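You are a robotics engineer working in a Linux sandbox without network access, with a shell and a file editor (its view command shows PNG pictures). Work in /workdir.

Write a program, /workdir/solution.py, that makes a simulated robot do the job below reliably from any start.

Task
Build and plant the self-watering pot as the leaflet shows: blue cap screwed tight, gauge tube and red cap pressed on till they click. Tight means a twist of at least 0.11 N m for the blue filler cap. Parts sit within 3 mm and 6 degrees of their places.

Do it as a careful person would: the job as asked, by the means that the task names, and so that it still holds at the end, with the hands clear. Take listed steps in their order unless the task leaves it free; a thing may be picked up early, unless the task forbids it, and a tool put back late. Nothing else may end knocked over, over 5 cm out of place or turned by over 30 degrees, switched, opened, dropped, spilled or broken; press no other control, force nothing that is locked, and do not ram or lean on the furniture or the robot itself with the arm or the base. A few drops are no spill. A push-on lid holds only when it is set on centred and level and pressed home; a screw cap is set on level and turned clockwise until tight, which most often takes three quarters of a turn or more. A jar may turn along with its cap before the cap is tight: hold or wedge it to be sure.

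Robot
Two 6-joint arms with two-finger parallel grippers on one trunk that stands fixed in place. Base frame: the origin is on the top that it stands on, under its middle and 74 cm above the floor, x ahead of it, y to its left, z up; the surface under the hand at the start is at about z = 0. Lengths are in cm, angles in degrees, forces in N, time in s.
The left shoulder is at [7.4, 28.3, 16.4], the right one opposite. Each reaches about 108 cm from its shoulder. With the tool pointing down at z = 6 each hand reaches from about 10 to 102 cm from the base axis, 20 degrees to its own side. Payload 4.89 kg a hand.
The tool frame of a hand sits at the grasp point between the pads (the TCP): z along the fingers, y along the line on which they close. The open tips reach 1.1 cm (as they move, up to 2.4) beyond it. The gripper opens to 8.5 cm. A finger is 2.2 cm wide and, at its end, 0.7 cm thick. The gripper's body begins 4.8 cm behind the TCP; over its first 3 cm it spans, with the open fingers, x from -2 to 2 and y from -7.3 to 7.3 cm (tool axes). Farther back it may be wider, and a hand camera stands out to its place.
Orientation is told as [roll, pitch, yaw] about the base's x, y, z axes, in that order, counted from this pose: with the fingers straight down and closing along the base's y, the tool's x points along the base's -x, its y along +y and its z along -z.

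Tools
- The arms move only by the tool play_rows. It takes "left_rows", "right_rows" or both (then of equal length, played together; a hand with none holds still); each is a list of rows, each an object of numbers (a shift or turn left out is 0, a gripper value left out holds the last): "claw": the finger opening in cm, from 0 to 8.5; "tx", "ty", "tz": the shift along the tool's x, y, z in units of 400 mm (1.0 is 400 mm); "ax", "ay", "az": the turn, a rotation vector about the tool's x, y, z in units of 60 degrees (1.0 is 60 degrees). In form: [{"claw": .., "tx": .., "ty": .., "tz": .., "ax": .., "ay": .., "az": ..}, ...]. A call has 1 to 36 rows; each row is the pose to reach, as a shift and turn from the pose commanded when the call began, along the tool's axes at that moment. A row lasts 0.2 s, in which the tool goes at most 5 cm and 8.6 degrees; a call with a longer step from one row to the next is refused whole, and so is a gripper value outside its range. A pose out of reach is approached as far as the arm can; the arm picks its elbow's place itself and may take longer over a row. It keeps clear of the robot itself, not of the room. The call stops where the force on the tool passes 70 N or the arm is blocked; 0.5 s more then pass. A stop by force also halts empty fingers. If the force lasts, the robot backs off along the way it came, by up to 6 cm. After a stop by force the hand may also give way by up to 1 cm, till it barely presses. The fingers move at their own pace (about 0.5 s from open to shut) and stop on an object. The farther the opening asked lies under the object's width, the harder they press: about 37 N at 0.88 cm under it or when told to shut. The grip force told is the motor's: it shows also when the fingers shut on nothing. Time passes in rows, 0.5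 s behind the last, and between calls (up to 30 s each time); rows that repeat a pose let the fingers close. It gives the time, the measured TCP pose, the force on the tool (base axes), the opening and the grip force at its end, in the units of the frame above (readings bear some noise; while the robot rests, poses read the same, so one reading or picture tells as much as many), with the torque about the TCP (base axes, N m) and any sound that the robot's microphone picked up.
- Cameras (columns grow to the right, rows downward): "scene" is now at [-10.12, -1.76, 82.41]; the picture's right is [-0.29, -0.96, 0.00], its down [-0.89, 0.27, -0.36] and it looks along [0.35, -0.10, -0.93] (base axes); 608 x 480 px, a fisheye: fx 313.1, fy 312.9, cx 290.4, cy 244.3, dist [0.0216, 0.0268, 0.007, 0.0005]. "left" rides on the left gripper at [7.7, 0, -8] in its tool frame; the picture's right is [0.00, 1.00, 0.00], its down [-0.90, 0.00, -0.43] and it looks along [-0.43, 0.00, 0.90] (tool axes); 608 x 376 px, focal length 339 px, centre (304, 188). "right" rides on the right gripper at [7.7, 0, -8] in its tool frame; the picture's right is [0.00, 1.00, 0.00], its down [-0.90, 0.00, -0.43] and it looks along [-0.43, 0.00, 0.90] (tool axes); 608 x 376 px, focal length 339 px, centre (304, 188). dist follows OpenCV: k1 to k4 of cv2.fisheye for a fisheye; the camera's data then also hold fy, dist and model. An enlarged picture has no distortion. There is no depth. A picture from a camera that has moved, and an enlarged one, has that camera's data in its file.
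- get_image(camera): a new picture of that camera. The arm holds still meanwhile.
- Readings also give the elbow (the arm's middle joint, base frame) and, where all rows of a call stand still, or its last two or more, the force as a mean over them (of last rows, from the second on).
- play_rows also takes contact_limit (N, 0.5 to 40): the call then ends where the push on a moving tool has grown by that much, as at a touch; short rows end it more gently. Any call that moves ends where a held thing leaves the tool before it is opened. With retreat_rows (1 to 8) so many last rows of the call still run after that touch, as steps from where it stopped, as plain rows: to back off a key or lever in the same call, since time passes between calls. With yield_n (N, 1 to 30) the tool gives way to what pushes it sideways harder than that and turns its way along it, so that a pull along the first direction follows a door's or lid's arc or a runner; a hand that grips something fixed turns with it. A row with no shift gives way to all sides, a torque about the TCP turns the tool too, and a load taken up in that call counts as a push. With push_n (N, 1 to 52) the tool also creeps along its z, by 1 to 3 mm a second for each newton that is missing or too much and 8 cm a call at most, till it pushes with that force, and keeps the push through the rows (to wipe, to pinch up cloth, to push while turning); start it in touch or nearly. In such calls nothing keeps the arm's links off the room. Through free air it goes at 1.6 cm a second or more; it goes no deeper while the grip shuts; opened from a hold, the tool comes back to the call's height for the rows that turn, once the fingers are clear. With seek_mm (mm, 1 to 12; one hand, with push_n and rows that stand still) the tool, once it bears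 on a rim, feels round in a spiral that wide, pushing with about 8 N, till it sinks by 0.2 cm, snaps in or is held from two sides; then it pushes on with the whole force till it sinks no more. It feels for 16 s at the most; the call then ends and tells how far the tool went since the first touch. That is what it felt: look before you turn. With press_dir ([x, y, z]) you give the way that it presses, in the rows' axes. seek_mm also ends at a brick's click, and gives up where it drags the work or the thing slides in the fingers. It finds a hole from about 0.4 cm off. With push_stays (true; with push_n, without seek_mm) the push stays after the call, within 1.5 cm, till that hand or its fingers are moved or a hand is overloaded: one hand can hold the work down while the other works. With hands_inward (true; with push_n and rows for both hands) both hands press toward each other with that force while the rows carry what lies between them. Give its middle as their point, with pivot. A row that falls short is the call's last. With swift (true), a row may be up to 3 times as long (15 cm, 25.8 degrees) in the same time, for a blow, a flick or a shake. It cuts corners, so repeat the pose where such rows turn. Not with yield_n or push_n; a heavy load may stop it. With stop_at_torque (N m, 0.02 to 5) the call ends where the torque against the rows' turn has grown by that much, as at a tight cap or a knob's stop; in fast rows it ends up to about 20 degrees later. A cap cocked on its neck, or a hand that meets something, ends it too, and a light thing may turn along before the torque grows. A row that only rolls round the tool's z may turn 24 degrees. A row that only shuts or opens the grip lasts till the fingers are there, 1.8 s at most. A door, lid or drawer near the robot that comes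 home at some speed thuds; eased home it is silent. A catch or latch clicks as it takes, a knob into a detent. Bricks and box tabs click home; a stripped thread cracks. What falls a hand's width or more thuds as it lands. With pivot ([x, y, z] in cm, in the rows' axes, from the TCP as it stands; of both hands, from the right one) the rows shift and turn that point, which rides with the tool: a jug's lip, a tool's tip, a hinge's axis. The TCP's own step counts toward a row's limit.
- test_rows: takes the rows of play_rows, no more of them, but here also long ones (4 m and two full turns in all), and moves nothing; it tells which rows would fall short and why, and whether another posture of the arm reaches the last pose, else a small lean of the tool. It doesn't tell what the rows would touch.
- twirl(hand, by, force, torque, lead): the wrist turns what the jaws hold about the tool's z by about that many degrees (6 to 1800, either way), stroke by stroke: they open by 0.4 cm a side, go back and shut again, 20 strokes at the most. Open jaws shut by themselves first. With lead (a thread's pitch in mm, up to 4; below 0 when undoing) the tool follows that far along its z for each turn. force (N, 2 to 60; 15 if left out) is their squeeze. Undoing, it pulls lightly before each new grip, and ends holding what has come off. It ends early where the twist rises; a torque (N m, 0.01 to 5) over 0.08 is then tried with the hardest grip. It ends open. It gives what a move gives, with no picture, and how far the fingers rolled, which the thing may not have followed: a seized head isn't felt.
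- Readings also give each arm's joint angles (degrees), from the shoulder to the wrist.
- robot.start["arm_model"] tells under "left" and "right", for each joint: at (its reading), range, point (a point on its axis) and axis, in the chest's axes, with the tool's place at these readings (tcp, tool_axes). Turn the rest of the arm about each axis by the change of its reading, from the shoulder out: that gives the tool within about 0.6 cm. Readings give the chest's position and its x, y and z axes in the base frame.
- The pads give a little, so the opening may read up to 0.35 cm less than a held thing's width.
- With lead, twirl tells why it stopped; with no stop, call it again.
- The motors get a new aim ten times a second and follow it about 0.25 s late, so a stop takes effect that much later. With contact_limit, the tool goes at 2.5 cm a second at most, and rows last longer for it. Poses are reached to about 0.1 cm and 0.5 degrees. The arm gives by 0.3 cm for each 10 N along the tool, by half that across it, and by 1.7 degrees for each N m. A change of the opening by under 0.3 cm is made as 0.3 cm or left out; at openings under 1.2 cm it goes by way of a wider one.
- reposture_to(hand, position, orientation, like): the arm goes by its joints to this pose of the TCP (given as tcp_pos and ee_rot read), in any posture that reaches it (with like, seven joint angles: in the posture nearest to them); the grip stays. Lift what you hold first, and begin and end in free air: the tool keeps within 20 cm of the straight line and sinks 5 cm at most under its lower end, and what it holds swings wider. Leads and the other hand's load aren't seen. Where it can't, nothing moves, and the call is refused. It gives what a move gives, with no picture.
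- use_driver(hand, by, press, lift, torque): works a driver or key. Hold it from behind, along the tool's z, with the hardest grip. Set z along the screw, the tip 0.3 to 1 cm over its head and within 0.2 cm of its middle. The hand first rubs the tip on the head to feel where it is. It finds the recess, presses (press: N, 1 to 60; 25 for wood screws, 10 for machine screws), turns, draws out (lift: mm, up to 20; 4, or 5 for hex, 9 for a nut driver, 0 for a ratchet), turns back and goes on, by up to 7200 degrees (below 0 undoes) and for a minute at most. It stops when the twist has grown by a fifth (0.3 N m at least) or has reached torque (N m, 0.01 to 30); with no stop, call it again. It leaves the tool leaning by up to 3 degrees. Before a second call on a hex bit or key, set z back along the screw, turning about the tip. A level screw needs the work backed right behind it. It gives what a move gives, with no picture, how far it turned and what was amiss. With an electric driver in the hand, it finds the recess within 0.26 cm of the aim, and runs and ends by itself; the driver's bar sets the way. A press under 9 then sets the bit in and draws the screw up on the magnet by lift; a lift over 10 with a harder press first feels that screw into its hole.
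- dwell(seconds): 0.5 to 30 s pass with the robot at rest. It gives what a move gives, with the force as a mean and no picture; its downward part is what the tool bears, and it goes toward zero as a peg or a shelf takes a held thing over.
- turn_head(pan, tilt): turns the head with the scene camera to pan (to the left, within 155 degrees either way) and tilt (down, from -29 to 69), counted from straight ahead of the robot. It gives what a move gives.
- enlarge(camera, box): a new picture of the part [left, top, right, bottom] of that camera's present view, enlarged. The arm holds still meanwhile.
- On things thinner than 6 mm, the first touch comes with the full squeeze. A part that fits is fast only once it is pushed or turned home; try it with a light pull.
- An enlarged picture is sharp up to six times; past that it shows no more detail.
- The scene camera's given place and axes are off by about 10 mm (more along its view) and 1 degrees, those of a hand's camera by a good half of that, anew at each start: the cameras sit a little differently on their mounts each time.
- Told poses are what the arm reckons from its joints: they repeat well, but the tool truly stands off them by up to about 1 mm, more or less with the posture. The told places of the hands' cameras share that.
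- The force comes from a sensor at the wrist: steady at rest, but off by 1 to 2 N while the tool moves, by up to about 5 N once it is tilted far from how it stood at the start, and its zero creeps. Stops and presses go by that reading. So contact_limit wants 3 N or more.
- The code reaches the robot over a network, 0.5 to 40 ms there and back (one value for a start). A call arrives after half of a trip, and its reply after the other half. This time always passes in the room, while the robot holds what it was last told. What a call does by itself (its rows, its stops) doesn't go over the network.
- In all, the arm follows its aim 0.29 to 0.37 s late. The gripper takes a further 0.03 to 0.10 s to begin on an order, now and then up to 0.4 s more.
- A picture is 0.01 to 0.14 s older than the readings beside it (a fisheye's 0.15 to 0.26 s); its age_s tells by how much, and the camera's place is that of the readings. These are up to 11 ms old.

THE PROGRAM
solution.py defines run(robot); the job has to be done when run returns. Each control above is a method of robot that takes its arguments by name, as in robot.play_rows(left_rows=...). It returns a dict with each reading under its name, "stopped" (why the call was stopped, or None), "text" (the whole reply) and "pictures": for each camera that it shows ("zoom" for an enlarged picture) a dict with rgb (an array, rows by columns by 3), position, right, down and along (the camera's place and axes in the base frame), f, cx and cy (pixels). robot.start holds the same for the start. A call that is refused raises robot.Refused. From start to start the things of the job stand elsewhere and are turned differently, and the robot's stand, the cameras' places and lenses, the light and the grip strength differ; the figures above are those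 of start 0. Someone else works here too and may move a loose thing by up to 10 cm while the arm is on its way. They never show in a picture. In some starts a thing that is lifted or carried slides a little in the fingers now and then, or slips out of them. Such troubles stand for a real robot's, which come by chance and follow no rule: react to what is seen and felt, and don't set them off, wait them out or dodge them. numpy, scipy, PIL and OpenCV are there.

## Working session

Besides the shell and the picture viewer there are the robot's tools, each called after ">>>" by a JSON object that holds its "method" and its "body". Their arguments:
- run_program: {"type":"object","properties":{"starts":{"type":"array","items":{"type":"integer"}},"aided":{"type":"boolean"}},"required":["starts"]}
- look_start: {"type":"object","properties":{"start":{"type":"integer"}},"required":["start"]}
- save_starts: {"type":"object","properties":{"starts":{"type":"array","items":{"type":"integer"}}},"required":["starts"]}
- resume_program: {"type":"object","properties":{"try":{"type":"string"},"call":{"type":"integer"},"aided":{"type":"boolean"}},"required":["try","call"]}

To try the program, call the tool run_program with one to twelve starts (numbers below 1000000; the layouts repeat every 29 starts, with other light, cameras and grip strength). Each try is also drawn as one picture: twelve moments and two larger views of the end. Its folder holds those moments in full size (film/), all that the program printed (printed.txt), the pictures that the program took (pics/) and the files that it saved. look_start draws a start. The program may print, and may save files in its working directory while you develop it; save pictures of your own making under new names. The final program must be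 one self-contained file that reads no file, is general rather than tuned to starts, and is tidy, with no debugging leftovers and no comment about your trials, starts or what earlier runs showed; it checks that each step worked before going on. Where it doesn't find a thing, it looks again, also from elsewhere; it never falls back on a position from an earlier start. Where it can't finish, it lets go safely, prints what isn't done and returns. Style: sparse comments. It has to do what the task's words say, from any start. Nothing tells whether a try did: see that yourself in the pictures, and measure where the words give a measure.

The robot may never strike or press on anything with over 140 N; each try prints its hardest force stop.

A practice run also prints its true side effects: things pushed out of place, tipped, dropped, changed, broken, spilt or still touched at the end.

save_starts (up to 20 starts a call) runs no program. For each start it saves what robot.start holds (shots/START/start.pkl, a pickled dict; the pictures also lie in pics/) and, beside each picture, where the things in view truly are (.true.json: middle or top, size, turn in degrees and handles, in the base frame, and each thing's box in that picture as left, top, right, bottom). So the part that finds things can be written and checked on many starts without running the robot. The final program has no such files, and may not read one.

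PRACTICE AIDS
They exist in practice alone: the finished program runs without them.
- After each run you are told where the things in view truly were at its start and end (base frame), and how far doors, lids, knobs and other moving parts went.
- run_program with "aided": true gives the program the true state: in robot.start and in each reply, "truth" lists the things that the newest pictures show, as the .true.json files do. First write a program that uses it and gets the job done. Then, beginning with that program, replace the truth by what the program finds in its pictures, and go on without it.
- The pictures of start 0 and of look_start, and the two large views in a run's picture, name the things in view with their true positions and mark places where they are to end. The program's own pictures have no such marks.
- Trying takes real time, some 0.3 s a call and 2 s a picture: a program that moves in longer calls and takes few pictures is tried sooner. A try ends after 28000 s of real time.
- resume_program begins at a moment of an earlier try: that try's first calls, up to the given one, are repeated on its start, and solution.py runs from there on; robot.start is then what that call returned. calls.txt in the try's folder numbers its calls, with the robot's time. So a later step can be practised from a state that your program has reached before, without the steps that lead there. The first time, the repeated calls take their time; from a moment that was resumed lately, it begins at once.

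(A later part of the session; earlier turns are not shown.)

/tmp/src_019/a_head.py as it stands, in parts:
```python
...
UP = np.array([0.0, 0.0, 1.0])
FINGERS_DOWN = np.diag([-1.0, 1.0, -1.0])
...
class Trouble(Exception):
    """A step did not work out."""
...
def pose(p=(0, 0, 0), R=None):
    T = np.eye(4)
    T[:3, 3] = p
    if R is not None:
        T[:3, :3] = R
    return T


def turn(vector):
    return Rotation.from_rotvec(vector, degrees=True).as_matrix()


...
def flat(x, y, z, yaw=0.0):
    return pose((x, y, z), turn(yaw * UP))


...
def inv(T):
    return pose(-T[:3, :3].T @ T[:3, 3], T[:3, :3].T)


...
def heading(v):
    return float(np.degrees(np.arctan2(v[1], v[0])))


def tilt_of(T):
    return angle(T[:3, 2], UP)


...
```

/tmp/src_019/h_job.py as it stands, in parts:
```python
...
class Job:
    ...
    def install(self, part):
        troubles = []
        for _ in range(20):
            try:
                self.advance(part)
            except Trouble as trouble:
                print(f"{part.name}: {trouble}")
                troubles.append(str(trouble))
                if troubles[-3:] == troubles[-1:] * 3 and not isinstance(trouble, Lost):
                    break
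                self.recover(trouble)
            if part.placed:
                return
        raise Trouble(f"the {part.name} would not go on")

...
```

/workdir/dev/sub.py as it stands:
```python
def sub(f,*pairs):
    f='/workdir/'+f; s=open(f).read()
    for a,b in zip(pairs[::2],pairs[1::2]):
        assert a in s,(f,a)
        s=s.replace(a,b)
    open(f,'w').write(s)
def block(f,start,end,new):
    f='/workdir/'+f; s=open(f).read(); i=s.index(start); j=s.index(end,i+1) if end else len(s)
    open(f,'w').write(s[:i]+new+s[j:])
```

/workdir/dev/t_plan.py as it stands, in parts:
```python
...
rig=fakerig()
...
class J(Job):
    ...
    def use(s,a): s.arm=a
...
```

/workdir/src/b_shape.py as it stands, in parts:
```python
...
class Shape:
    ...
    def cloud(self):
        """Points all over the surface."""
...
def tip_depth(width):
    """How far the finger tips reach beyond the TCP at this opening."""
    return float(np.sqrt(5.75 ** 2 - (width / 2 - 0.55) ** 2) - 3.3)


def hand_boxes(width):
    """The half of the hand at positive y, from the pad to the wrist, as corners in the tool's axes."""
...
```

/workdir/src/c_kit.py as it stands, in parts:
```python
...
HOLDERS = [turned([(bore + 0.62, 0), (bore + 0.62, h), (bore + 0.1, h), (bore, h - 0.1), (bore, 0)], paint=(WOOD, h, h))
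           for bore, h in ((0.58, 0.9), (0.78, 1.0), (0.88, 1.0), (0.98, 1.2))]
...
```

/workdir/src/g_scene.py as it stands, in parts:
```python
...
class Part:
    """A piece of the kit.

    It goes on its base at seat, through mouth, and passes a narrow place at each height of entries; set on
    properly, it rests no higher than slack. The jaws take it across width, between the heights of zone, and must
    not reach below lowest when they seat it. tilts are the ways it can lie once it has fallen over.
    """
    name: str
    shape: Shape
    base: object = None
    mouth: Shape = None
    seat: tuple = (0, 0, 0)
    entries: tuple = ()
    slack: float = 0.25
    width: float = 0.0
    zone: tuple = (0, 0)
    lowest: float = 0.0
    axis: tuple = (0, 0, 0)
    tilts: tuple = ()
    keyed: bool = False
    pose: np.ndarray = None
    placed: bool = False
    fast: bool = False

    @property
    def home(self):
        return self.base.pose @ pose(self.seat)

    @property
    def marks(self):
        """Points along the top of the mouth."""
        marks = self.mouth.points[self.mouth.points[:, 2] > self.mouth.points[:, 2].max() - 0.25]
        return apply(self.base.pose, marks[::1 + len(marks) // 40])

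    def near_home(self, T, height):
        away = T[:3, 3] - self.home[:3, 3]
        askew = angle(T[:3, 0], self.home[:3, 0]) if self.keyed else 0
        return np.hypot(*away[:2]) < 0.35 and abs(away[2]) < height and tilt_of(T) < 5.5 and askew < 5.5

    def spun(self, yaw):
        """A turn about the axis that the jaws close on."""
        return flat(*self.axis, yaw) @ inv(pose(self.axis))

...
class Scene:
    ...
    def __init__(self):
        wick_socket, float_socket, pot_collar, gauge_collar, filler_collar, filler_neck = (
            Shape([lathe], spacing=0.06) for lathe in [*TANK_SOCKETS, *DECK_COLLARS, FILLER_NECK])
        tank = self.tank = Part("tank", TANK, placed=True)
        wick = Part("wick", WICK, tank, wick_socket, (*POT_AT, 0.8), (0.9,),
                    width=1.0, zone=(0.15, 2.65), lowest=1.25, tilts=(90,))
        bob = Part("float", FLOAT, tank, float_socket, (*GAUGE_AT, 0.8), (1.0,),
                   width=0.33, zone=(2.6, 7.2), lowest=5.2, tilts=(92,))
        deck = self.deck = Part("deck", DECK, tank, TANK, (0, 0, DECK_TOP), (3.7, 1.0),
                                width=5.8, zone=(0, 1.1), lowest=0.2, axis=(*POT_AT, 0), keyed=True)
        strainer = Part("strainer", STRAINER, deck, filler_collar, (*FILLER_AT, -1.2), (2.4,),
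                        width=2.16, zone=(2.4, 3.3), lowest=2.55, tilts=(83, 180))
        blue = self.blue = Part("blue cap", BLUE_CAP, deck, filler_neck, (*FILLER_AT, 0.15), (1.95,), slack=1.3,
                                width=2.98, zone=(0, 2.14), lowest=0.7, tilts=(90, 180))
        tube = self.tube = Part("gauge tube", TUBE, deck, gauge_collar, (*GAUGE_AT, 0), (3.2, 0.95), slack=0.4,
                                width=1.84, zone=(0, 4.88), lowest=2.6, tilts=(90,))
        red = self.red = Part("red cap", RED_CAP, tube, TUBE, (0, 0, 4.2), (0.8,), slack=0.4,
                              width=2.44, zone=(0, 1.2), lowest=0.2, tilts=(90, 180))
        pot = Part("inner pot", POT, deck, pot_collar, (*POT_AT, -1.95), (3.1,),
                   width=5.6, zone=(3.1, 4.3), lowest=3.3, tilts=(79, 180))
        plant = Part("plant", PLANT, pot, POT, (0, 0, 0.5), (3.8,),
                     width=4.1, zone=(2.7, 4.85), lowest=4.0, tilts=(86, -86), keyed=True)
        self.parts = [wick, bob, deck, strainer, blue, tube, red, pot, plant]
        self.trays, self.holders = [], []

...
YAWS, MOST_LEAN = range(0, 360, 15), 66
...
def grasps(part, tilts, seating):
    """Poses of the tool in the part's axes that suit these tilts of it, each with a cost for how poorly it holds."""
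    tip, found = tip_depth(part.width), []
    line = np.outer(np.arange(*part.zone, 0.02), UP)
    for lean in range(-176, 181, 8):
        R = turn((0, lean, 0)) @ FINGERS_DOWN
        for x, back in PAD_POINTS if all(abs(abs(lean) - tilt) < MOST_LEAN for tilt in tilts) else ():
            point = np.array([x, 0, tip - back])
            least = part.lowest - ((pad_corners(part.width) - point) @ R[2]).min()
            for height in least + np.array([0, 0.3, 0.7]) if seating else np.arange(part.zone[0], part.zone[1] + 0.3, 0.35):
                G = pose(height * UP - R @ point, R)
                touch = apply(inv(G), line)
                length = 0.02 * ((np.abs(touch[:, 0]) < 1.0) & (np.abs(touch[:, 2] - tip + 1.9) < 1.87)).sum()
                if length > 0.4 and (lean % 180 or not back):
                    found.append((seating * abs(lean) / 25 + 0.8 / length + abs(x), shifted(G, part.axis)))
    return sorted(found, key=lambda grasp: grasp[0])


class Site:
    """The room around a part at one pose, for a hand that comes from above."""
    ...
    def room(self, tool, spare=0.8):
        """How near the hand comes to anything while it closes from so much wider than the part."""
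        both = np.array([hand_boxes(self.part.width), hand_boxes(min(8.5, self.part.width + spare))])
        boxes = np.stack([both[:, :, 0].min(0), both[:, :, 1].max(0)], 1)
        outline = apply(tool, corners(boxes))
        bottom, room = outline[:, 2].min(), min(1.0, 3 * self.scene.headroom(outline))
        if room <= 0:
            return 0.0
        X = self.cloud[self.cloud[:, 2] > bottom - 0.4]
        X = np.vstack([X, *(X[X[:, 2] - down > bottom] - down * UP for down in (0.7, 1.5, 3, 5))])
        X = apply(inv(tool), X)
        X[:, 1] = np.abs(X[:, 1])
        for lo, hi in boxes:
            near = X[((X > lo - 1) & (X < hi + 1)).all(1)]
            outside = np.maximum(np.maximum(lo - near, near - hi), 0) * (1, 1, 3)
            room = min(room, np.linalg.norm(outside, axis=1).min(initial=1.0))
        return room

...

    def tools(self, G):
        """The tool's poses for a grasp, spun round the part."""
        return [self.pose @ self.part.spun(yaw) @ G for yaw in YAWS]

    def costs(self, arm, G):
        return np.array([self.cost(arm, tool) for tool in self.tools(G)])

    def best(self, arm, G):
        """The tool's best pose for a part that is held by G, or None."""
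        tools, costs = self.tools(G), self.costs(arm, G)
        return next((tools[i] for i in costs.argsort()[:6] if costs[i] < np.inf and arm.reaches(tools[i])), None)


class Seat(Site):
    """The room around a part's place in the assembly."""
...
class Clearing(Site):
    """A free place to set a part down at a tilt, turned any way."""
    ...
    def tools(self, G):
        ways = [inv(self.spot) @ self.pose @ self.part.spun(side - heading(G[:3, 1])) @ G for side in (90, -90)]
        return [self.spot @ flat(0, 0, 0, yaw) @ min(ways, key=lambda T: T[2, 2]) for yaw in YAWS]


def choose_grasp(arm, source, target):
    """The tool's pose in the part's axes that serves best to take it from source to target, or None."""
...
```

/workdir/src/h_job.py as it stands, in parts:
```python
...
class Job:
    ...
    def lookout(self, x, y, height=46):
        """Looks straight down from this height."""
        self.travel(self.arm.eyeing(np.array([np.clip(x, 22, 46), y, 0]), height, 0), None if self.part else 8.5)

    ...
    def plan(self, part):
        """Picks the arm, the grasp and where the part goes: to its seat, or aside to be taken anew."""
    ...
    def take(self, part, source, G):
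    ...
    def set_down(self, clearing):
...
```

```bash
cd /workdir; cat src/h_job.py
```

```text
# ---------------------------------------------------------------- the job

class Lost(Trouble):
    """A part is not where it was."""

    def __init__(self, part):
        super().__init__(f"the {part.name} is not where it was")
        self.part = part


class Job:
    """One hand works at a time; part is what it holds, and held is that part's pose in the tool's axes."""

    def __init__(self, robot):
        self.rig, self.scene = Rig(robot), Scene()
        self.arm, self.part, self.held = self.rig.arms[-1], None, None

    # ------------------------------------------------------------ getting about

    def hang(self, T):
        """The corners of the hand and the points of its load, with the tool at T."""
        return apply(T, np.vstack([corners(hand_boxes(self.arm.width)),
                                   *(apply(held, shape.cloud[::7]) for shape, held in self.arm.load)]))

    def travel(self, goal, claw=None):
        """Goes to goal over the top of everything in the way."""
        arm, start = self.arm, self.arm.tool
        height = min(start[2, 3], goal[2, 3])
        if self.scene.things():
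            skyline = self.scene.skyline(self.part)
            for T in [start, *arm.path(start, goal)]:
                X = self.hang(pose((*T[:2, 3], 0), T[:3, :3]))
                low = X[X[:, 2] < X[:, 2].min() + 6]
                under = ((skyline[:, :2] > low[:, :2].min(0) - 2) & (skyline[:, :2] < low[:, :2].max(0) + 2)).all(1)
                height = max(height, skyline[under, 2].max(initial=0) + 1.5 - X[:, 2].min(), 1 - self.scene.headroom(X))
        if start[2, 3] < height - 0.3:
            arm.go(shifted(start, (height - start[2, 3]) * UP))
        if goal[2, 3] < height - 0.3:
            arm.go(shifted(goal, (height - goal[2, 3]) * UP), claw)
        arm.go(goal, claw)

    def lookout(self, x, y, height=46):
        """Looks straight down from this height."""
        self.travel(self.arm.eyeing(np.array([np.clip(x, 22, 46), y, 0]), height, 0), None if self.part else 8.5)

    def park(self):
        self.lookout(38, 46 * self.arm.side, 56)

    def use(self, arm):
        if arm is not self.arm:
            self.park()
            self.arm = arm

    # ------------------------------------------------------------ looking

    def calibrate(self):
        """Finds the tank and learns from it how this hand's camera truly sits."""
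        arm, tank, heights = self.arm, self.scene.tank, np.arange(-2, 3) * 0.75
        for y in (0, 8, -8, 0):
            self.lookout(34, y)
            views = [arm.picture()]
            T, quality = tank_in(views[0], heights=2.4 * heights)
            if quality < 0.35:
                continue
            tanks, middle = [T], T[:3, 3] * (1, 1, 0) + 4.3 * UP
            for yaw, lean, distance, aside in ((-110, 0, 29, 0), (-30, 22, 26, 8), (-30, 22, 26, -8), (60, 0, 27, 0)):
                arm.go(arm.eyeing(middle, distance, arm.side * yaw, lean, aside))
                views.append(arm.picture(middle, 11))
                tanks.append(tank_in(views[-1], [heading(T[:3, 0])], T[2, 3] + heights)[0])
            error, T, misfit = camera_error(views, tanks)
            if misfit < 0.12:
                arm.mount, tank.pose = arm.mount @ error, T
                return
        raise Trouble("the tank was not found")

    def find_tank(self):
        scene = self.scene
        inside = (COLLARS, pose(scene.deck.seat)) if scene.deck.placed else (SOCKETS, np.eye(4))
        for x, y in ((34, 0), (30, 10), (30, -10), (26, 0)):
            self.lookout(x, y)
            T, quality = tank_in(self.arm.picture(), inside=inside)
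            if quality > 0.4:
                scene.shift_assembly(level(T, 0) @ inv(scene.tank.pose))
                return
        raise Trouble("the tank was not found")

    def note_furniture(self):
        """Looks for the tray and the holders on this hand's side."""
        scene, side = self.scene, self.arm.side
        self.lookout(34, 30 * side)
        view = self.arm.picture()
        score, T = Plan(view, 0.25).search(TRAY, np.eye(4), range(-30, 31, 2), 1)[0]
        if score > 0.5:
            scene.trays = [other for other in scene.trays if other[1, 3] * side < 0]
            scene.trays.append(fit(TRAY, T, [view], (0.2, 0.2, 0, 0, 0, 1), 0.5)[0])
        scene.holders = [(shape, T) for shape, T in scene.holders if T[1, 3] * side < 0]
        for _, T in Plan(view, 0.125).search(HOLDERS[1], flat(0, 0, TRAY_FLOOR), count=12, apart=2):
            if scene.floor(T[:3, 3]) == TRAY_FLOOR:
                self.note_holder(self.arm.picture(T[:3, 3], 3), T)
        return view

    def note_holder(self, view, T):
        fits = [(shape, *fit(shape, T, [view], (0.2, 0.2, 0, 0, 0, 0), 0.6)) for shape in HOLDERS]
        shape, T, quality = max(fits, key=lambda found: found[2])
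        if quality > 0.55 and view.painted(shape, T) > 0.25 and all(gap(T, other) > 2 for _, other in self.scene.holders):
            self.scene.holders.append((shape, T))

    def examine(self, part, T, shift, colour=0.35):
        """Fits a loose part near T in an enlarged picture; the quality also drops where the colour is wrong."""
        middle, radius = part.shape.ball
        reach, lying = 0.1 + 2.3 * shift, 30 < tilt_of(T) < 150
        leeway = (1, 1, 1.5, 10, 10, 6) if part is self.scene.deck else (1, 1, 0, 0, 12 * lying, 16 * (lying or part.keyed))
        view, others = self.arm.picture(apply(T, middle), radius + reach + 0.5), self.scene.things(part, near=T)
        T, quality = fit(part.shape, T, [view], shift * np.array(leeway), reach, others, middle, turn(heading(T[:3, 2]) * UP))
        return T, quality * min(1, view.painted(part.shape, T, others) / colour)

    def guesses(self, part, view, tilt, level):
        """The likeliest poses of a part that lies at this tilt on a floor near this level."""
        scene, propped = self.scene, 0.8 * (part is self.scene.deck)
        plan = Plan(view, 0.25 if propped else 0.2 if part.keyed else 0.125)
        yaws = range(0, 360, 6 if propped else 10) if part.keyed or tilt % 180 else [0]
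        for score, T in plan.search(part.shape, shifted(part.rest(tilt), (level + propped) * UP), yaws, 5, 1.5):
            middle = apply(T, part.shape.ball[0])
            rise = float(scene.floor(middle)) - level
            if score > 0.08 and (abs(rise) < 1 or propped) and middle[0] < scene.back + 20 * propped:
                yield shifted(T, view.on_plane(view.project(middle), middle[2] + rise * (abs(rise) < 1)) - middle)

    def spot(self, part, view, tilts=(0,), levels=(0.3,)):
        """Searches one picture for a loose part and checks the likeliest places closely; gives the best quality."""
        scene, best, part.pose = self.scene, 0.4, None
        taken = [apply(T, shape.ball[0] * (0, 0, 1) + (*centre, 0)) for shape, T in scene.things(part)
                 if shape not in HOLDERS for centre, _ in shape.lathes]
        guesses = [T for shape, T in scene.holders if part is scene.tube and shape is HOLDERS[-1]]
        guesses += [T for tilt in tilts for level in levels for T in self.guesses(part, view, tilt, level)]
        for T in guesses:
            middle = apply(T, part.shape.ball[0])
            if (best < 0.65 or len(tilts) > 1) and all(np.hypot(*(middle - X)[:2]) > 1.2 or part is scene.deck for X in taken):
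                T, quality = self.examine(part, T, 0.27)
                if quality > best:
                    best, part.pose = quality, T
        return best

    def find(self, part, near):
        """Looks for a part on its seat, around near, and then all over the table."""
        scene, (x, y) = self.scene, near[:2]
        levels = (0.3, DECK_TOP) if scene.deck.placed or part is scene.deck else (0.3,)
        self.lookout(x, y, 34)
        if np.hypot(*(near - part.home[:3, 3])[:2]) < 10 and self.inspect(part):
            return
        best, found = 0.4, None
        for x, y, height in ((x, y, 34), (x - 6, y + 9, 40), (x + 6, y - 9, 40), (34, 30, 46), (34, 0, 46), (34, -30, 46)):
            if y * self.arm.side < -15:
                self.use(next(arm for arm in self.rig.arms if arm is not self.arm))
            self.lookout(x, y, height)
            quality = self.spot(part, self.arm.picture(), (0, *part.tilts), levels)
            if quality > best:
                best, found = quality, part.pose
            if best > 0.55:
                break
        part.pose = found
        if found is None:
            raise Trouble(f"the {part.name} was not found")

    def refit(self, part, shift, colour):
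        T, quality = self.examine(part, part.pose, shift, colour)
        if quality < 0.3:
            raise Lost(part)
        part.pose = T

    def track_assembly(self):
        """Corrects the assembly's place by a wide view of it."""
        scene, tank = self.scene, self.scene.tank
        others = scene.things(tank, *(part for part in scene.parts if part.placed and not part.shape.clear), near=tank.pose)
        T, quality = fit(scene.assembly(), tank.pose, [self.arm.picture()], (0.4, 0.4, 0, 0, 0, 2), 1.0, others)
        if quality < 0.4:
            raise Lost(tank)
        scene.shift_assembly(T @ inv(tank.pose))

    def track_mouth(self, part, view):
        """Corrects the assembly's place by a close view of the part's mouth, if enough of that shows."""
        scene, base = self.scene, part.base
        others = [thing for thing in scene.things(near=base.pose) if thing[0] is not part.mouth]
        if view.shows(part.marks, others).mean() > 0.35:
            T, quality = fit(part.mouth, base.pose, [view], (0.1, 0.1, 0, 0, 0, 0.3 * (part is scene.deck)), 0.3, others)
            if quality > 0.35:
                scene.shift_assembly(T @ inv(base.pose))

    def inspect(self, part):
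        """Looks for the part on its seat and tells whether it is there, fastened or not."""
        self.track_assembly()
        middle, radius = part.shape.ball
        view, others = self.arm.picture(apply(part.home, middle), radius + 2), self.scene.things(part, near=part.home)
        fits = [fit(part.shape, shifted(part.home, rise * UP), [view], (0.08, 0.08, 0.25, 1, 1, 2 * part.keyed), 0.6, others)
                for rise in (0, 0.8)]
        T, quality = max(fits, key=lambda found: found[1])
        part.pose = T if quality > 0.4 and view.painted(part.shape, T, others) > 0.1 else None
        return part.pose is not None

    # ------------------------------------------------------------ holding

    def plan(self, part):
        """Picks the arm, the grasp and where the part goes: to its seat, or aside to be taken anew."""
        scene, tilt = self.scene, tilt_of(part.pose)
        source = Site(scene, part, part.pose)
        aims = [None, 0] if tilt < 30 else [0, part.tilts[0]] if tilt < 130 else [part.tilts[0]]
        for aim in aims:
            for arm in sorted(self.rig.arms, key=lambda arm: -arm.side * part.pose[1, 3] - 12 * (arm is self.arm)):
                self.use(arm)
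                target = Seat(scene, part) if aim is None else Clearing(scene, part, arm, aim)
                G = choose_grasp(arm, source, target)
                if G is not None:
                    return source, G, target
        raise Trouble(f"no way to grip the {part.name}")

    def take(self, part, source, G):
        arm = self.arm
        spare = next((spare for spare in (2.4, 1.6) if source.room(part.pose @ G, spare) > 0.4), 0.8)
        top = apply(part.pose, part.shape.cloud)[:, 2].max()
        rise = max(3.0, top + 1.5 - self.hang(part.pose @ G)[:, 2].min() + tip_depth(part.width) - tip_depth(arm.width)) * UP
        self.travel(shifted(part.pose @ G, rise), max(part.width + spare, 1.4))
        self.refit(part, 0.3, 0.25)
        arm.go(shifted(part.pose @ G, rise))
        if arm.push(rise[2], 5) and gap(arm.tool, part.pose @ G) > 0.2:
            arm.failed.append(part.pose @ G)
            raise Lost(part)
        self.refit(part, 0.1, 0.05)
        arm.go(part.pose @ G)
        arm.grip(max(0, part.width - 1.2))
        self.part, self.held, part.pose = part, inv(arm.tool) @ part.pose, None
        arm.load = [(part.shape, self.held)]
        if self.holding():
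            arm.go(shifted(arm.tool, 1.8 * UP), step=0.6)
        self.check_hold()

    def holding(self):
        return self.part is not None and max(0.1, self.part.width - 0.5) < self.arm.width < self.part.width + 0.25

    def check_hold(self, view=None):
        """Measures how the part sits in the jaws."""
        arm, part = self.arm, self.part
        if not self.holding():
            raise Lost(part)
        T = arm.tool @ self.held
        middle, radius = part.shape.ball
        view = copy(view or arm.picture(apply(T, middle), radius + 0.8))
        view.blockers = view.blockers[:1]
        leeway = np.array([0.15, 0.08, 0.08, 0.4, 1.5, 0.7 * part.keyed])
        pivot = apply(inv(self.held), (0, 0, tip_depth(part.width) - 0.5))
        others, axes = self.scene.things(near=T), arm.tool[:3, :3]
        T, quality = fit(part.shape, T, [view], leeway, 0.4, others, pivot, axes)
        if quality < 0.45:
            slid, better = fit(part.shape, T, [view], leeway * (3, 1, 6, 1, 6, 2), 1.5, others, pivot, axes)
            T = slid if better > quality else T
        self.held = inv(view.tool) @ T
        arm.load = [(part.shape, self.held)]

    def let_go(self):
        arm, part = self.arm, self.part
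        part.pose = arm.tool @ self.held
        arm.grip(max(part.width + 0.8, 1.4))
        self.part, arm.load = None, []
        inside = apply(self.held, part.shape.cloud)
        depth = tip_depth(part.width) - inside[np.abs(inside[:, 0]) < 1.5, 2].min(initial=0)
        arm.go(arm.tool @ pose((0, 0, -max(2.5, depth + 1.2))), step=1.0)

    def set_down(self, clearing):
        arm = self.arm
        clearing.pose = shifted(clearing.pose, 0.6 * UP)
        T = clearing.best(arm, inv(self.held))
        if T is None:
            raise Trouble(f"no way to set the {self.part.name} down")
        goal = T @ self.held
        self.travel(shifted(T, 2 * UP))
        self.check_hold()
        arm.go(goal @ inv(self.held))
        arm.push(1.6, 3)
        part = self.part
        self.let_go()
        middle, tilt = apply(part.pose, part.shape.ball[0]), tilt_of(clearing.pose)
        yaw = heading(part.pose[:3, 2] if 0 < tilt < 180 else part.pose[:3, 0])
        part.pose = flat(*middle[:2], clearing.spot[2, 3], yaw) @ part.rest(tilt)

    # ------------------------------------------------------------ fitting

    def over_seat(self, height):
        """The tool's pose that has the held part this high over its seat, turned as little as need be."""
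        home, R = self.part.home, (self.arm.tool @ self.held)[:3, :3]
        return pose(home[:3, 3] + height * UP, home[:3, :3] if self.part.keyed else swing(R[:, 2], UP) @ R) @ inv(self.held)

    def height(self):
        """How high the held part is over its seat."""
        return (self.arm.tool @ self.held)[2, 3] - self.part.home[2, 3]

    def sight(self):
        """Looks at the held part and the mouth under it."""
        arm, part = self.arm, self.part
        middle, radius = part.shape.ball
        held, mouth = apply(arm.tool @ self.held, middle), part.marks.mean(0)
        view = arm.picture((held + mouth) / 2, max(radius + 1, (radius + np.linalg.norm(held - mouth)) / 2 + 1.5))
        self.check_hold(view)
        view.blockers[1:] = arm.load
        self.track_mouth(part, view)

    def align(self, height):
        for _ in range(4):
            self.sight()
            goal = self.over_seat(height)
            if gap(goal, self.arm.tool) < 0.05:
                break
            self.arm.go(goal)

    def lower(self):
        """Feeds the held part in till it rests on its seat; where it catches, it is pushed and then felt in."""
        arm, part = self.arm, self.part
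        for entry in part.entries:
            if entry is not part.entries[0] and arm.push(self.height() - entry - 0.4, 4):
                break
            self.align(entry + 0.4)
        else:
            arm.push(self.height() + 0.4, 4)
        if self.height() > part.slack and self.holding():
            arm.push(self.height() + 0.5, 9)
        for _ in range(2):
            if self.height() > part.slack and self.holding():
                arm.play([arm.tool] * 3, push_n=9, seek_mm=2.5, press_dir=(-UP @ arm.tool[:3, :3]).tolist())
        if not self.holding():
            raise Lost(part)
        if self.height() > part.slack:
            raise Trouble(f"the {part.name} is caught {self.height():.1f} cm over its seat")

    def set_on(self, seat):
        """Carries the held part to its seat, presses it home if it is a push fit, and lets go."""
        arm, part, scene = self.arm, self.part, self.scene
        T = seat.best(arm, inv(self.held))
        if T is None:
            return self.set_down(Clearing(scene, part, arm, 0))
        self.travel(shifted(T, (part.entries[0] + 3) * UP))
        self.track_assembly()
        self.rig.clicked = False
        self.lower()
        if part in (scene.tube, scene.red):
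            arm.push(self.height() + 1.0, 24)
            part.fast = self.rig.clicked
        self.let_go()
        self.inspect(part)

    def press(self, part):
        """Pushes a part home with the shut finger tips; tells whether it clicked."""
        arm, top = self.arm, part.shape.cloud[:, 2].max()
        T = pose(apply(part.home, (top + tip_depth(1.1)) * UP), aimed(yaw_of(arm.tool[:3, :3])))
        self.travel(shifted(T, 1.2 * UP), 0)
        self.rig.clicked = False
        for force in (26, 38):
            if not self.rig.clicked:
                arm.push(arm.tool[2, 3] - T[2, 3] + 1.4, force)
        arm.go(shifted(T, 3 * UP), 4, step=1.0)
        return self.rig.clicked

    def screw(self, cap):
        """Runs the cap down its thread, then tightens it while bearing down, which holds the tank."""
        arm, G = self.arm, pose((0, 0, cap.lowest + tip_depth(cap.width)), FINGERS_DOWN)
        T = min((cap.home @ cap.spun(yaw) @ G for yaw in YAWS), key=lambda T: abs(arm.twist(T) - 50))
        self.travel(shifted(T, 4 * UP), cap.width + 1.6)
        for turns in range(8):
            arm.go(shifted(T, max(0.0, 0.6 - 0.2 * turns) * UP), step=0.5)
            if "stopped:" in self.rig.call("twirl", hand=arm.name, by=360, force=15, torque=0.06, lead=2.0)["text"]:
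                break
        arm.go(T, step=0.5)
        idle, tight = arm.reading("moment")[2], False
        arm.grip(0)
        for _ in range(12):
            if not tight:
                arm.play([arm.tool @ flat(0, 0, 0, 0.8 * i) for i in (1, 2, 3, 4, 4, 4)], push_n=12)
                tight = arm.reading("moment")[2] - idle > TIGHT
        arm.play([arm.tool @ pose((0, 0, -0.36))] * 3)
        arm.grip(cap.width + 1.2)
        arm.go(shifted(arm.tool, 3.2 * UP), step=1.0)
        return tight

    # ------------------------------------------------------------ the steps

    def prepare(self):
        scene = self.scene
        for arm in self.rig.arms:
            arm.go(shifted(arm.tool, (37 - arm.tool[2, 3]) * UP))
        for arm in self.rig.arms:
            self.use(arm)
            self.calibrate()
            view = self.note_furniture()
            for part in sorted((part for part in scene.parts if part.pose is None), key=lambda part: -part.width):
                self.spot(part, view)

    def advance(self, part):
        """Takes the next step that brings this part toward its place."""
        scene = self.scene
        if self.part:
            self.set_on(Seat(scene, part))
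        elif part.pose is None:
            self.find(part, self.arm.tool[:3, 3])
        elif not part.near_home(part.pose, part.slack + 0.2):
            if part.fast:
                raise Lost(part)
            source, G, target = self.plan(part)
            self.take(part, source, G)
            (self.set_on if isinstance(target, Seat) else self.set_down)(target)
        elif part in (scene.blue, scene.tube, scene.red) and not part.fast:
            part.fast = self.screw(part) if part is scene.blue else self.press(part)
            self.inspect(part)
        elif part.near_home(part.pose, 0.45):
            part.pose, part.placed = level(part.pose, part.home[2, 3]) if part.keyed else part.home, True
        else:
            raise Lost(part)

    def recover(self, trouble):
        """Backs off after a mishap and brings what is known up to date."""
        arm = self.arm
        if self.part and not self.holding():
            self.part, arm.load = None, []
            arm.grip(arm.width + 2)
        arm.move(shifted(arm.tool, 4 * UP), step=1.0)
        if isinstance(trouble, Lost):
            if trouble.part is self.scene.tank:
                self.find_tank()
            else:
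                trouble.part.pose = None

    def install(self, part):
        troubles = []
        for _ in range(8):
            try:
                self.advance(part)
            except Trouble as trouble:
                print(f"{part.name}: {trouble}")
                troubles.append(str(trouble))
                if troubles[-3:] == troubles[-1:] * 3 and not isinstance(trouble, Lost):
                    break
                self.recover(trouble)
            if part.placed:
                return
        raise Trouble(f"the {part.name} would not go on")

    def leave(self):
        """Sets down what is still held and takes the hand away."""
        if self.holding():
            try:
                self.set_down(Clearing(self.scene, self.part, self.arm, 0))
            except Trouble:
                if self.holding():
                    self.arm.push(self.arm.tool[2, 3], 4)
                    self.let_go()
        self.part, self.arm.load = None, []
        self.park()


def run(robot):
    job = Job(robot)
    try:
        job.prepare()
        for part in job.scene.parts:
            job.install(part)
    except Trouble as trouble:
        print(f"Giving up: {trouble}.")
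    try:
        job.leave()
    except Trouble as trouble:
        print(f"The hand is not parked: {trouble}.")
    left = [part.name for part in job.scene.parts if not part.placed]
    print(f"Not done: {', '.join(left)}." if left else "The pot is built and planted.")
```

```bash
cd /workdir; ls dev runs | head -120; cat dev/build.sh dev/trace.py dev/x1.py dev/x4.py dev/t_plan.py dev/lib.py dev/sub.py
```

```text
dev:
ba.py
base0.py
build.sh
cal.py
cal2.py
e1.py
e2.py
e3.py
e4.py
e5.py
g1.py
g2.py
g3.py
geo.py
lib.py
meas.py
mont.py
rig0.py
showlog.py
slides.py
sub.py
summ.py
t1.py
t_a.py
t_c.py
t_f.py
t_f2.py
t_grip.py
t_m.py
t_p.py
t_plan.py
t_s.py
trace.py
x1.py
x2.py
x3.py
x4.py
x5.py
xs.py

runs:
003_start0
004_start0
005_start0
006_start1
007_start1
007_start10
007_start17
007_start21
007_start22
007_start24
007_start26
007_start27
007_start3
007_start8
008_start8
009_start0
009_start1
009_start8
010_start0
010_start1
010_start8
011_start0
012_start0
013_start0
014_start0
014_start1
014_start8
015_start0
015_start1
015_start3
015_start8
016_start3
017_start1
017_start2
017_start3
017_start4
017_start5
017_start6
017_start7
017_start9
018_start0
018_start1
018_start2
018_start4
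019_start10
019_start11
019_start12
019_start13
019_start14
019_start15
019_start16
019_start17
019_start18
019_start19
019_start20
019_start21
020_start13001
021_start20001
021_start20002
021_start21003
021_start21004
021_start22005
021_start22006
021_start23007
021_start24008
021_start25009
021_start26010
021_start27011
021_start28012
022_start13041
022_start20001
022_start21003
023_start0
023_start1
#!/bin/bash
# build.sh [extra files...]
cd /workdir; cat src/*.py "$@" > solution.py; python3 -c "import ast;ast.parse(open('solution.py').read())" && wc -l solution.py


# dev tracing
import time as _time, os as _os, pickle as _pickle, sys as _sys
_os.makedirs("ov", exist_ok=True)
_LOG = open("log.txt", "w"); _N = [0]; _RIG = [None]; _FITS = []
np.set_printoptions(precision=2, suppress=True, linewidth=170)
def log(*a):
    t = _RIG[0].readings["time"] if _RIG[0] else 0
    print("%6.1f" % t, *a, file=_LOG, flush=True)
_NAMES = {id(v): k for k, v in list(globals().items()) if isinstance(v, Shape)}
_Scene = Scene.__init__
def _si(self):
    _Scene(self)
    for i, p in enumerate(self.parts): _NAMES.setdefault(id(p.mouth), "M%d" % i)
Scene.__init__ = _si
_NAMES.update({id(h): "H%d" % i for i, h in enumerate(HOLDERS)})
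def _pack(v):
    return dict(jpg=cv2.imencode(".jpg", v.rgb, [1, 95])[1], f=v.f, cx=v.centre[0] + .5, cy=v.centre[1] + .5, tool=v.tool, pose=v.pose,
                width=2 * (v.blockers[0][0].boxes[0][0][1] + .08), load=[(_NAMES.get(id(s)), X) for s, X in v.blockers[1:]])
_fit = fit
def fit(shape, T, views, leeway, reach=0.5, others=(), *a, **k):
    T2, q = _fit(shape, T, views, leeway, reach, others, *a, **k)
    f = _sys._getframe(1); who = f.f_code.co_name
    if who == "examine": who = f.f_back.f_code.co_name
    if who.startswith("<") or who in ("tank_in",): return T2, q
    v = views[-1]; _N[0] += 1
    im = np.ascontiguousarray(v.rgb[..., ::-1]).copy()
    p = Probe(v, shape, T2, .1, others)
    if len(p.points):
        tr = p.nearest(np.zeros(len(p.points)), max(.025, 1.2 * p.pixel))[1]
        for (x, y), t in zip(v.project(p.points), tr):
            cv2.circle(im, (int(round(x * 16)), int(round(y * 16))), 14, (0, 255, 0) if t > .3 else (255, 0, 255), -1, cv2.LINE_AA, 4)
    name = _NAMES.get(id(shape), "?")
    _pickle.dump(dict(shape=name, T=T, T2=T2, leeway=leeway, reach=reach, a=a, k=k, others=[(_NAMES.get(id(s)), X) for s, X in others],
                      views=[_pack(x) for x in views]), open("ov/%03d.pkl" % _N[0], "wb"))
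    cv2.putText(im, "%d %s %s q%.2f" % (_N[0], who, name, q), (4, 20), 0, .7, (0, 255, 255), 2)
    cv2.imwrite("ov/%03d.jpg" % _N[0], im)
    d = T2[:3, 3] - T[:3, 3]; r = turn_vector(T2[:3, :3] @ T[:3, :3].T)
    if who == "check_hold": d, r = d @ v.tool[:3, :3], r @ v.tool[:3, :3]
    log("#%d" % _N[0], who, name, "q%.2f p%.2f n%d" % (q, v.painted(shape, T2, others), len(p.points)), "at", T2[:3, 3], "d", d, "r", r.round(1), "t%.0f" % tilt_of(T2))
    return T2, q
_call = Rig.call
def _logged(self, name, **k):
    _RIG[0] = self
    o = _call(self, name, **k)
    if name in ("play_rows", "twirl"):
        h = k.get("hand") or ("left" if "left_rows" in k else "right")
        extra = {a: b for a, b in k.items() if not a.endswith("_rows")}
        snd = [l for l in o["text"].split("\n") if not l.startswith(("time", "left_", "right_", "chest", "head pan", "left joints", "right joints", "stopped"))]
        if extra or o["stopped"] or snd:
            log(" ", h[0], name, extra, "tcp", np.array(o[h + "_tcp_pos"]), "F", np.array(o[h + "_contact_force"]), "M", np.array(o[h + "_moment"]), "w", o[h + "_width"], (o["stopped"] or "")[:110], *snd)
    return o
Rig.call = _logged
_choose = choose_grasp
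def choose_grasp(arm, source, target):
    t = _time.process_time(); G = _choose(arm, source, target)
    if G is None: log("no grasp", arm.name, source.part.name)
    else:
        T = source.pose @ G
        log("grasp", source.part.name, arm.name, type(target).__name__, "%.0f>%.0f" % (tilt_of(source.pose), tilt_of(target.pose)), "lean %.0f yaw %.0f twist %.0f room %.2f" % (angle(T[:3, 2], -UP), yaw_of(T[:3, :3]), arm.twist(T), source.room(T)), "G", G[:3, 3], "%.1fs" % (_time.process_time() - t))
    return G
_ce = camera_error
def camera_error(v, t):
    o = _ce(v, t); log("camera", o[0][:3, 3], turn_vector(o[0][:3, :3]), "tank", o[1][:2, 3], "%.1f misfit %.3f" % (heading(o[1][:3, 0]), o[2])); return o
_grip = Arm.grip
def _g(self, w):
    _grip(self, w); log("  grip %.2f ->" % w, self.width, self.reading("grasp_force"), "F", np.array(self.reading("contact_force")))
Arm.grip = _g
_call3 = Rig.call; _TF = open("tests.txt", "w")
def _c3(self, name, **k):
    o = _call3(self, name, **k)
    if name == "test_rows":
        a = self.arms["right_rows" in k]; r = list(k.values())[0]; n = len(r); r = r[-1]
        T = a.tool @ pose([40 * r["t" + c] for c in "xyz"], turn([60 * r["a" + c] for c in "xyz"]))
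        _print("%.1f" % self.readings["time"], a.name, T[:3, 3].round(1), "dir", T[:3, 2].round(2), "far %.1f twist %.0f n%d" % (a.wrist(T)[0], a.twist(T), n), o["text"].replace("\n", " ")[:330], file=_TF, flush=True)
    return o
Rig.call = _c3
_fnd = Job.plan
def _pl(self, part):
    sc = self.scene
    _pickle.dump(dict(part=sc.parts.index(part), poses=[(p.pose, p.placed) for p in [sc.tank, *sc.parts]], trays=sc.trays, holders=[(HOLDERS.index(s), T) for s, T in sc.holders]), open("ov/scene_%04d.pkl" % self.rig.readings["time"], "wb"))
    return _fnd(self, part)
Job.plan = _pl

_print = print
def print(*a, **k):
    _print(*a, **k)
    if not k: log("PRINT", *a)
_lower = Job.lower
def _l(self):
    try: _lower(self)
    finally:
        if self.part: log("rest", self.part.name, "%.2f" % self.height())
Job.lower = _l
_install = Job.install
def _i(self, part):
    log("==", part.name); _install(self, part)
Job.install = _i

# exercise by start number SPxxx: S=1 topple part P where it stands, S=2 drop part P on the way, S=3 wrong belief of the tank
_NO = int((re.findall(r"start(\d+)", _os.getcwd()) or [0])[-1])
_S, _P, _RG = _NO // 10000 % 10, _NO // 1000 % 10, np.random.default_rng(_NO)
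_KEYS = ["wick", "float", "deck", "strainer", "blue filler", "gauge tube", "red gauge", "inner pot", "alocasia"]
_TRUTH = {}
_call2 = Rig.call
def _c2(self, name, **k):
    o = _call2(self, name, **k)
    for t in o.get("truth") or []: _TRUTH[t["name"]] = t
    return o
Rig.call = _c2
def _truth(i): return next(("%s yaw %s tilt %s z %s" % (t["centre"], t["yaw"], t["tilt"], t["foot_top_z"]) for n, t in _TRUTH.items() if _KEYS[i] in n), "?")
_find = Job.find
def _f(self, part, *a, **k):
    try: _find(self, part, *a, **k)
    finally: log("FOUND", part.name, None if part.pose is None else (apply(part.pose, part.shape.ball[0]), round(tilt_of(part.pose))), "TRUE", _truth(self.scene.parts.index(part)))
Job.find = _f
_go = Arm.go; _DROP = dict(shape=None, n=0)
def _g2(self, goal, claw=None, **k):
    if self.load and self.load[0][0] is _DROP["shape"] and gap(goal, self.tool) > 1.5:
        _DROP["n"] -= 1
        if _DROP["n"] < 0 or gap(goal, self.tool) > 12:
            _DROP["shape"] = None; P = self.path(self.tool, goal, 1.0); w = self.width
            _go(self, P[_RG.integers(len(P))], **k); self.play([self.tool] * 3, w + .7); self.play([self.tool] * 5, max(0, w - 1.2))
            log("DROPPED at", self.tool[:3, 3]); raise Trouble("slipped")
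    _go(self, goal, claw, **k)
Arm.go = _g2
def _topple(job, part):
    arm = max(job.rig.arms, key=lambda a: a.side * part.pose[1, 3]); job.use(arm); old = part.pose
    src = Site(job.scene, part, part.pose); G = choose_grasp(arm, src, Seat(job.scene, part)); job.take(part, src, G)
    a = _RG.uniform(0, 6.28); d = np.array([np.cos(a), np.sin(a), 0]); T = arm.tool
    _go(arm, shifted(T, 1.5 * UP)); _go(arm, pose(T[:3, 3] + 1.5 * UP + d * _RG.uniform(2, 6), turn(np.cross(d, UP) * -_RG.uniform(20, 35)) @ T[:3, :3]))
    arm.grip(part.width + 2); job.part, arm.load, part.pose = None, [], old
    _go(arm, shifted(arm.tool, 12 * UP)); log("TOPPLED")
def run(robot):
    job = Job(robot); job.prepare(); sc = job.scene; log(_os.getcwd(), _NO)
    try:
        for i, part in enumerate(sc.parts[:_P + 1]):
            if i == _P:
                if _S == 1: _topple(job, part)
                if _S == 2: _DROP.update(shape=part.shape, n=_RG.choice([0, 1, 5, 5]))
                if _S == 3: sc.shift_assembly(sc.tank.pose @ flat(*_RG.uniform(-6, 6, 2), 0, _RG.uniform(-20, 20)) @ inv(sc.tank.pose))
            job.install(part)
        print("OK")
    except Trouble as t: print("FAILED", t)
    job.leave()
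exec(open('/workdir/dev/lib.py').read())
import time, collections
rig=fakerig()
def reaches(self,T):
    far=self.wrist(T)[0]; w=apply(T,WRIST); lean=angle(T[:3,2],-UP)
    return far>(24.2 if lean<5 else 27) and w[1]*self.side>-40 and np.hypot(w[0],w[1])>13
Arm.reaches=reaches
class J(Job):
    def __init__(s,sc): s.rig,s.scene,s.arm=rig,sc,rig.arms[0]
    def use(s,a): s.arm=a
idx=int(sys.argv[2]); rg=np.random.default_rng(int(sys.argv[4]) if len(sys.argv)>4 else 0); res=collections.Counter(); ims=[]; t0=time.time()
for k in range(int(sys.argv[3])):
    sc,_=loadscene(sys.argv[1]); part=sc.parts[idx]; p0=part.pose[:3,3].copy(); tilt=part.tilts[0]
    while True:
        a=rg.uniform(0,6.28); p=p0+rg.uniform(2,11)*np.array([np.cos(a),np.sin(a),0]); T=flat(*p[:2],float(sc.floor(p)),rg.uniform(0,360))@part.rest(tilt)
        X=apply(T,part.shape.cloud[::5]); sky=sc.skyline(part)
        if np.ptp(sc.floor(X))==0 and sc.floor(p)<.5 and np.linalg.norm(X[:,None,:2]-sky[:,:2],axis=2).min()>.15: break
    part.pose=T; steps=[]; job=J(sc)
    for _ in range(3):
        try: src,G,tgt=job.plan(part)
        except Trouble: steps.append('X'); break
        if isinstance(tgt,Seat): steps.append('seat'); break
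        part.pose=tgt.best(job.arm,G)@inv(G); steps.append(job.arm.name[0]+'%.0f'%tilt_of(part.pose))
        if tilt_of(part.pose)<5: break
    res[' '.join(steps)]+=1
    if steps[-1]=='X' or len(steps)==3:
        im=np.full((376,608,3),255,np.uint8); f=lambda X:(np.c_[304-(X[:,1]-p[1])*16,188-(X[:,0]-p[0])*16]).astype(int)
        for q,z in zip(f(sky),sky[:,2]): cv2.circle(im,tuple(map(int,q)),1,(int(max(0,200-z*30)),)*3,-1)
        for q in f(apply(T,part.shape.cloud)): cv2.circle(im,tuple(map(int,q)),1,(0,0,255),-1)
        cv2.putText(im,'%s %s'%(p[:2].round(),steps),(4,25),0,.8,(255,0,0),2); ims.append(im)
print(part.name,dict(res),'%.0fs'%(time.time()-t0))
if ims: grid(ims[:12],'/tmp/p%d.jpg'%idx,4,.5)
import glob, pickle, sys, json
for _f in sorted(glob.glob('/workdir/src/*.py')): exec(compile(open(_f).read(), _f, 'exec'))
np.set_printoptions(precision=2, suppress=True, linewidth=170)
_SC = Scene()
def named(n): return _SC.parts[int(n[1])].mouth if n[0] == 'M' and n[1].isdigit() else HOLDERS[int(n[1])] if n[0] == 'H' and n[1].isdigit() else globals()[n]
def unpack(p):
    return View(dict(rgb=cv2.imdecode(p['jpg'], 1), f=p['f'], cx=p['cx'], cy=p['cy']), p['tool'], inv(p['tool']) @ p['pose'],
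                [(fingers(p['width']), np.eye(4))] + [(named(n), X) for n, X in p['load']])
def loadfit(run, n):
    d = pickle.load(open(f'/workdir/runs/{run}/ov/{n:03d}.pkl', 'rb'))
    d['views'] = [unpack(p) for p in d['views']]; d['name'] = d['shape']; d['shape'] = named(d['shape'])
    d['others'] = [(named(n), X) for n, X in d['others'] if n]
    return d
def overlay(v, shape, T, others=(), text=''):
    im = np.ascontiguousarray(v.rgb[..., ::-1]).copy()
    p = Probe(v, shape, T, .1, others)
    if len(p.points):
        tr = p.nearest(np.zeros(len(p.points)), max(.025, 1.2 * p.pixel))[1]
        for (x, y), t in zip(v.project(p.points), tr):
            cv2.circle(im, (int(round(x * 16)), int(round(y * 16))), 14, (0, 255, 0) if t > .3 else (255, 0, 255), -1, cv2.LINE_AA, 4)
    cv2.putText(im, text, (4, 20), 0, .7, (0, 255, 255), 2)
    return im
def grid(ims, out='/tmp/m.jpg', cols=3, scale=.7):
    ims = [cv2.resize(i, (int(608 * scale), int(376 * scale)), interpolation=cv2.INTER_AREA) for i in ims]
    ims += [0 * ims[0]] * (-len(ims) % cols)
    cv2.imwrite(out, np.vstack([np.hstack(ims[i:i + cols]) for i in range(0, len(ims), cols)]))
def loadscene(f):
    d = pickle.load(open(f, 'rb')); sc = Scene(); sc.trays = d['trays']; sc.holders = [(HOLDERS[i], T) for i, T in d['holders']]
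    for p, (T, placed) in zip([sc.tank, *sc.parts], d['poses']): p.pose, p.placed = T, placed
    return sc, sc.parts[d['part']]
def fakerig():
    class R: start = pickle.load(open('/workdir/shots/0/start.pkl', 'rb'))
    return Rig(R())
def sub(f,*pairs):
    f='/workdir/'+f; s=open(f).read()
    for a,b in zip(pairs[::2],pairs[1::2]):
        assert a in s,(f,a)
        s=s.replace(a,b)
    open(f,'w').write(s)
def block(f,start,end,new):
    f='/workdir/'+f; s=open(f).read(); i=s.index(start); j=s.index(end,i+1) if end else len(s)
    open(f,'w').write(s[:i]+new+s[j:])
```

View /tmp/p3.jpg

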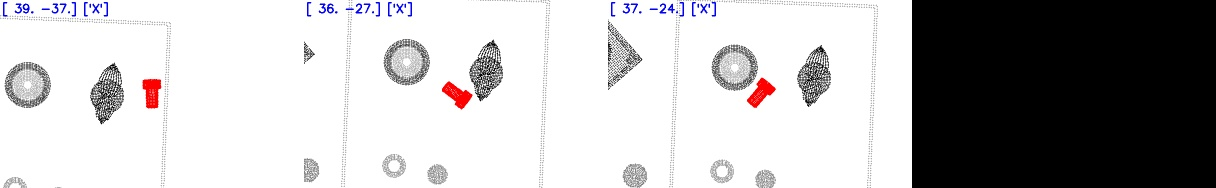

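View /workdir/start0/pics/000_scene.png

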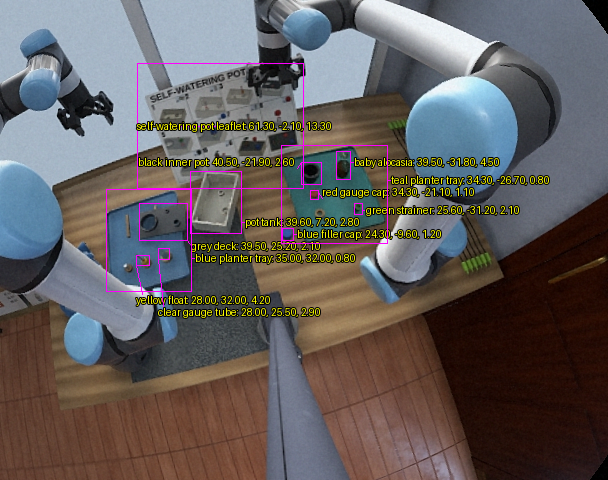

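```bash
cd /workdir; cp -r src /tmp/src_023; python3 - <<'E'
exec(open('/workdir/dev/sub.py').read())
sub('src/h_job.py','for _ in range(8):\n            try:','for _ in range(20):\n            try:')
# ---- parts: holder, endwise
sub('src/g_scene.py',
'''    not reach below lowest when they seat it. tilts are the ways it can lie once it has fallen over.
''','''    not reach below lowest when they seat it; where it lies in a tight spot, they take it endwise. tilts are the
    ways it can lie once it has fallen over.
''',
'''    keyed: bool = False
    pose: np.ndarray = None
''','''    keyed: bool = False
    holder: Shape = None
    pose: np.ndarray = None
    endwise: bool = False
''',
'''    @property
    def marks(self):''','''    @property
    def span(self):
        """The opening of the jaws on it."""
        return self.shape.cloud[:, 2].max() if self.endwise else self.width

    @property
    def marks(self):''',
'lowest=1.25, tilts=(90,))','lowest=1.25, tilts=(90,), holder=HOLDERS[0])',
'lowest=5.2, tilts=(92,))','lowest=5.2, tilts=(92,), holder=HOLDERS[2])',
'lowest=2.55, tilts=(83, 180))','lowest=2.55, tilts=(83, 180), holder=HOLDERS[1])',
'lowest=2.6, tilts=(90,))','lowest=2.6, tilts=(90,), holder=HOLDERS[3])',
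'''    tip, found = tip_depth(part.width), []
''','''    tip, found = tip_depth(part.span), []
    if part.endwise:
        R = turn((90, 0, 0))
        return [(abs(x), pose(part.span / 2 * UP - R @ (x, 0, tip - back), R)) for x in (0, 0.5, -0.5, 0.9, -0.9) for back in (0.3, 0.7)]
''',
'''hand_boxes(self.part.width), hand_boxes(min(8.5, self.part.width + spare))''','''hand_boxes(self.part.span), hand_boxes(min(8.5, self.part.span + spare))''',
)
block('src/g_scene.py','''    def tools(self, G):
        ways =''','def choose_grasp','''    def tools(self, G):
        steepest = inv(self.spot) @ self.pose @ self.part.spun(heading(-self.pose[2]) - heading(G[:3, 2])) @ G
        return [self.spot @ flat(0, 0, 0, yaw) @ steepest for yaw in YAWS]

    def costs(self, arm, G):
        """Prefers to lay a part down so that a slanting hand can stand it up from there."""
        costs = super().costs(arm, G)
        slanting = pose(self.part.zone[1] * UP, turn((0, 48, 0)) @ FINGERS_DOWN) @ pose((0, 0, -3.2))
        return costs if tilt_of(self.pose) < 30 else costs + np.minimum(super().costs(arm, slanting), 5)


''')
s=open('/workdir/src/h_job.py').read()
i=s.index('    def take(self'); j=s.index('    def set_down(self')
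s=s[:i]+s[i:j].replace('part.width','part.span')+s[j:]
open('/workdir/src/h_job.py','w').write(s)
sub('src/h_job.py','self.lookout(38, 46 * self.arm.side, 56)','self.lookout(38, 46 * self.arm.side, 68)')
block('src/h_job.py','    def plan(self, part):','    def take(self','''    def plan(self, part):
        """Picks the arm, the grasp and where the part goes: to its seat, or aside at some tilt to be taken anew."""
        scene, tilt = self.scene, tilt_of(part.pose)
        source = Site(scene, part, part.pose)
        ways = [(None, False), (0, False)] if tilt < 30 else [(0, False)] if tilt < 130 else []
        if tilt >= 30 and part.tilts:
            ways += [(part.tilts[0], False)] + [(part.tilts[0], True)] * (part.shape.cloud[:, 2].max() < 6 and tilt < 130)
        for aim, part.endwise in ways:
            for arm in sorted(self.rig.arms, key=lambda arm: -arm.side * part.pose[1, 3] - 12 * (arm is self.arm)):
                self.use(arm)
                target = Seat(scene, part) if aim is None else Clearing(scene, part, arm, aim)
                G = choose_grasp(arm, source, target)
                if G is not None:
                    return source, G, target
        raise Trouble(f"no way to grip the {part.name}")

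''')
E
sed -i 's/res\[. .\.join(steps)\]+=1/res[" ".join(steps)]+=1/; s/steps.append(job.arm.name\[0\]+/steps.append("E"*part.endwise+job.arm.name[0]+/' dev/t_plan.py
ls runs/022_*/ov/scene_* ; f=$(ls runs/022_start13041/ov/scene_* | head -1); (timeout 550 python3 dev/t_plan.py $f 3 40 & timeout 550 python3 dev/t_plan.py $f 0 30 & timeout 550 python3 dev/t_plan.py $f 5 20 & timeout 550 python3 dev/t_plan.py $f 6 20; wait); nproc
```

```text
runs/022_start13041/ov/scene_0070.pkl
runs/022_start13041/ov/scene_0110.pkl
runs/022_start13041/ov/scene_0149.pkl
runs/022_start13041/ov/scene_0232.pkl
runs/022_start13041/ov/scene_0242.pkl
runs/022_start20001/ov/scene_0071.pkl
runs/022_start20001/ov/scene_0111.pkl
runs/022_start21003/ov/scene_0072.pkl
runs/022_start21003/ov/scene_0117.pkl
runs/022_start21003/ov/scene_0154.pkl
runs/022_start21003/ov/scene_0191.pkl
strainer {'r0': 25, 'Er83 r0': 2, 'X': 2, 'l0': 9, 'r83 r0': 2} 251s
red cap {'r0': 7, 'r90 r0': 8, 'l0': 5} 262s
gauge tube {'l0': 14, 'r0': 4, 'l90 l0': 2} 273s
wick {'r90 r0': 2, 'l0': 7, 'l90 l0': 14, 'Er90 r0': 2, 'r0': 2, 'El90 l0': 2, 'X': 1} 435s
2
```

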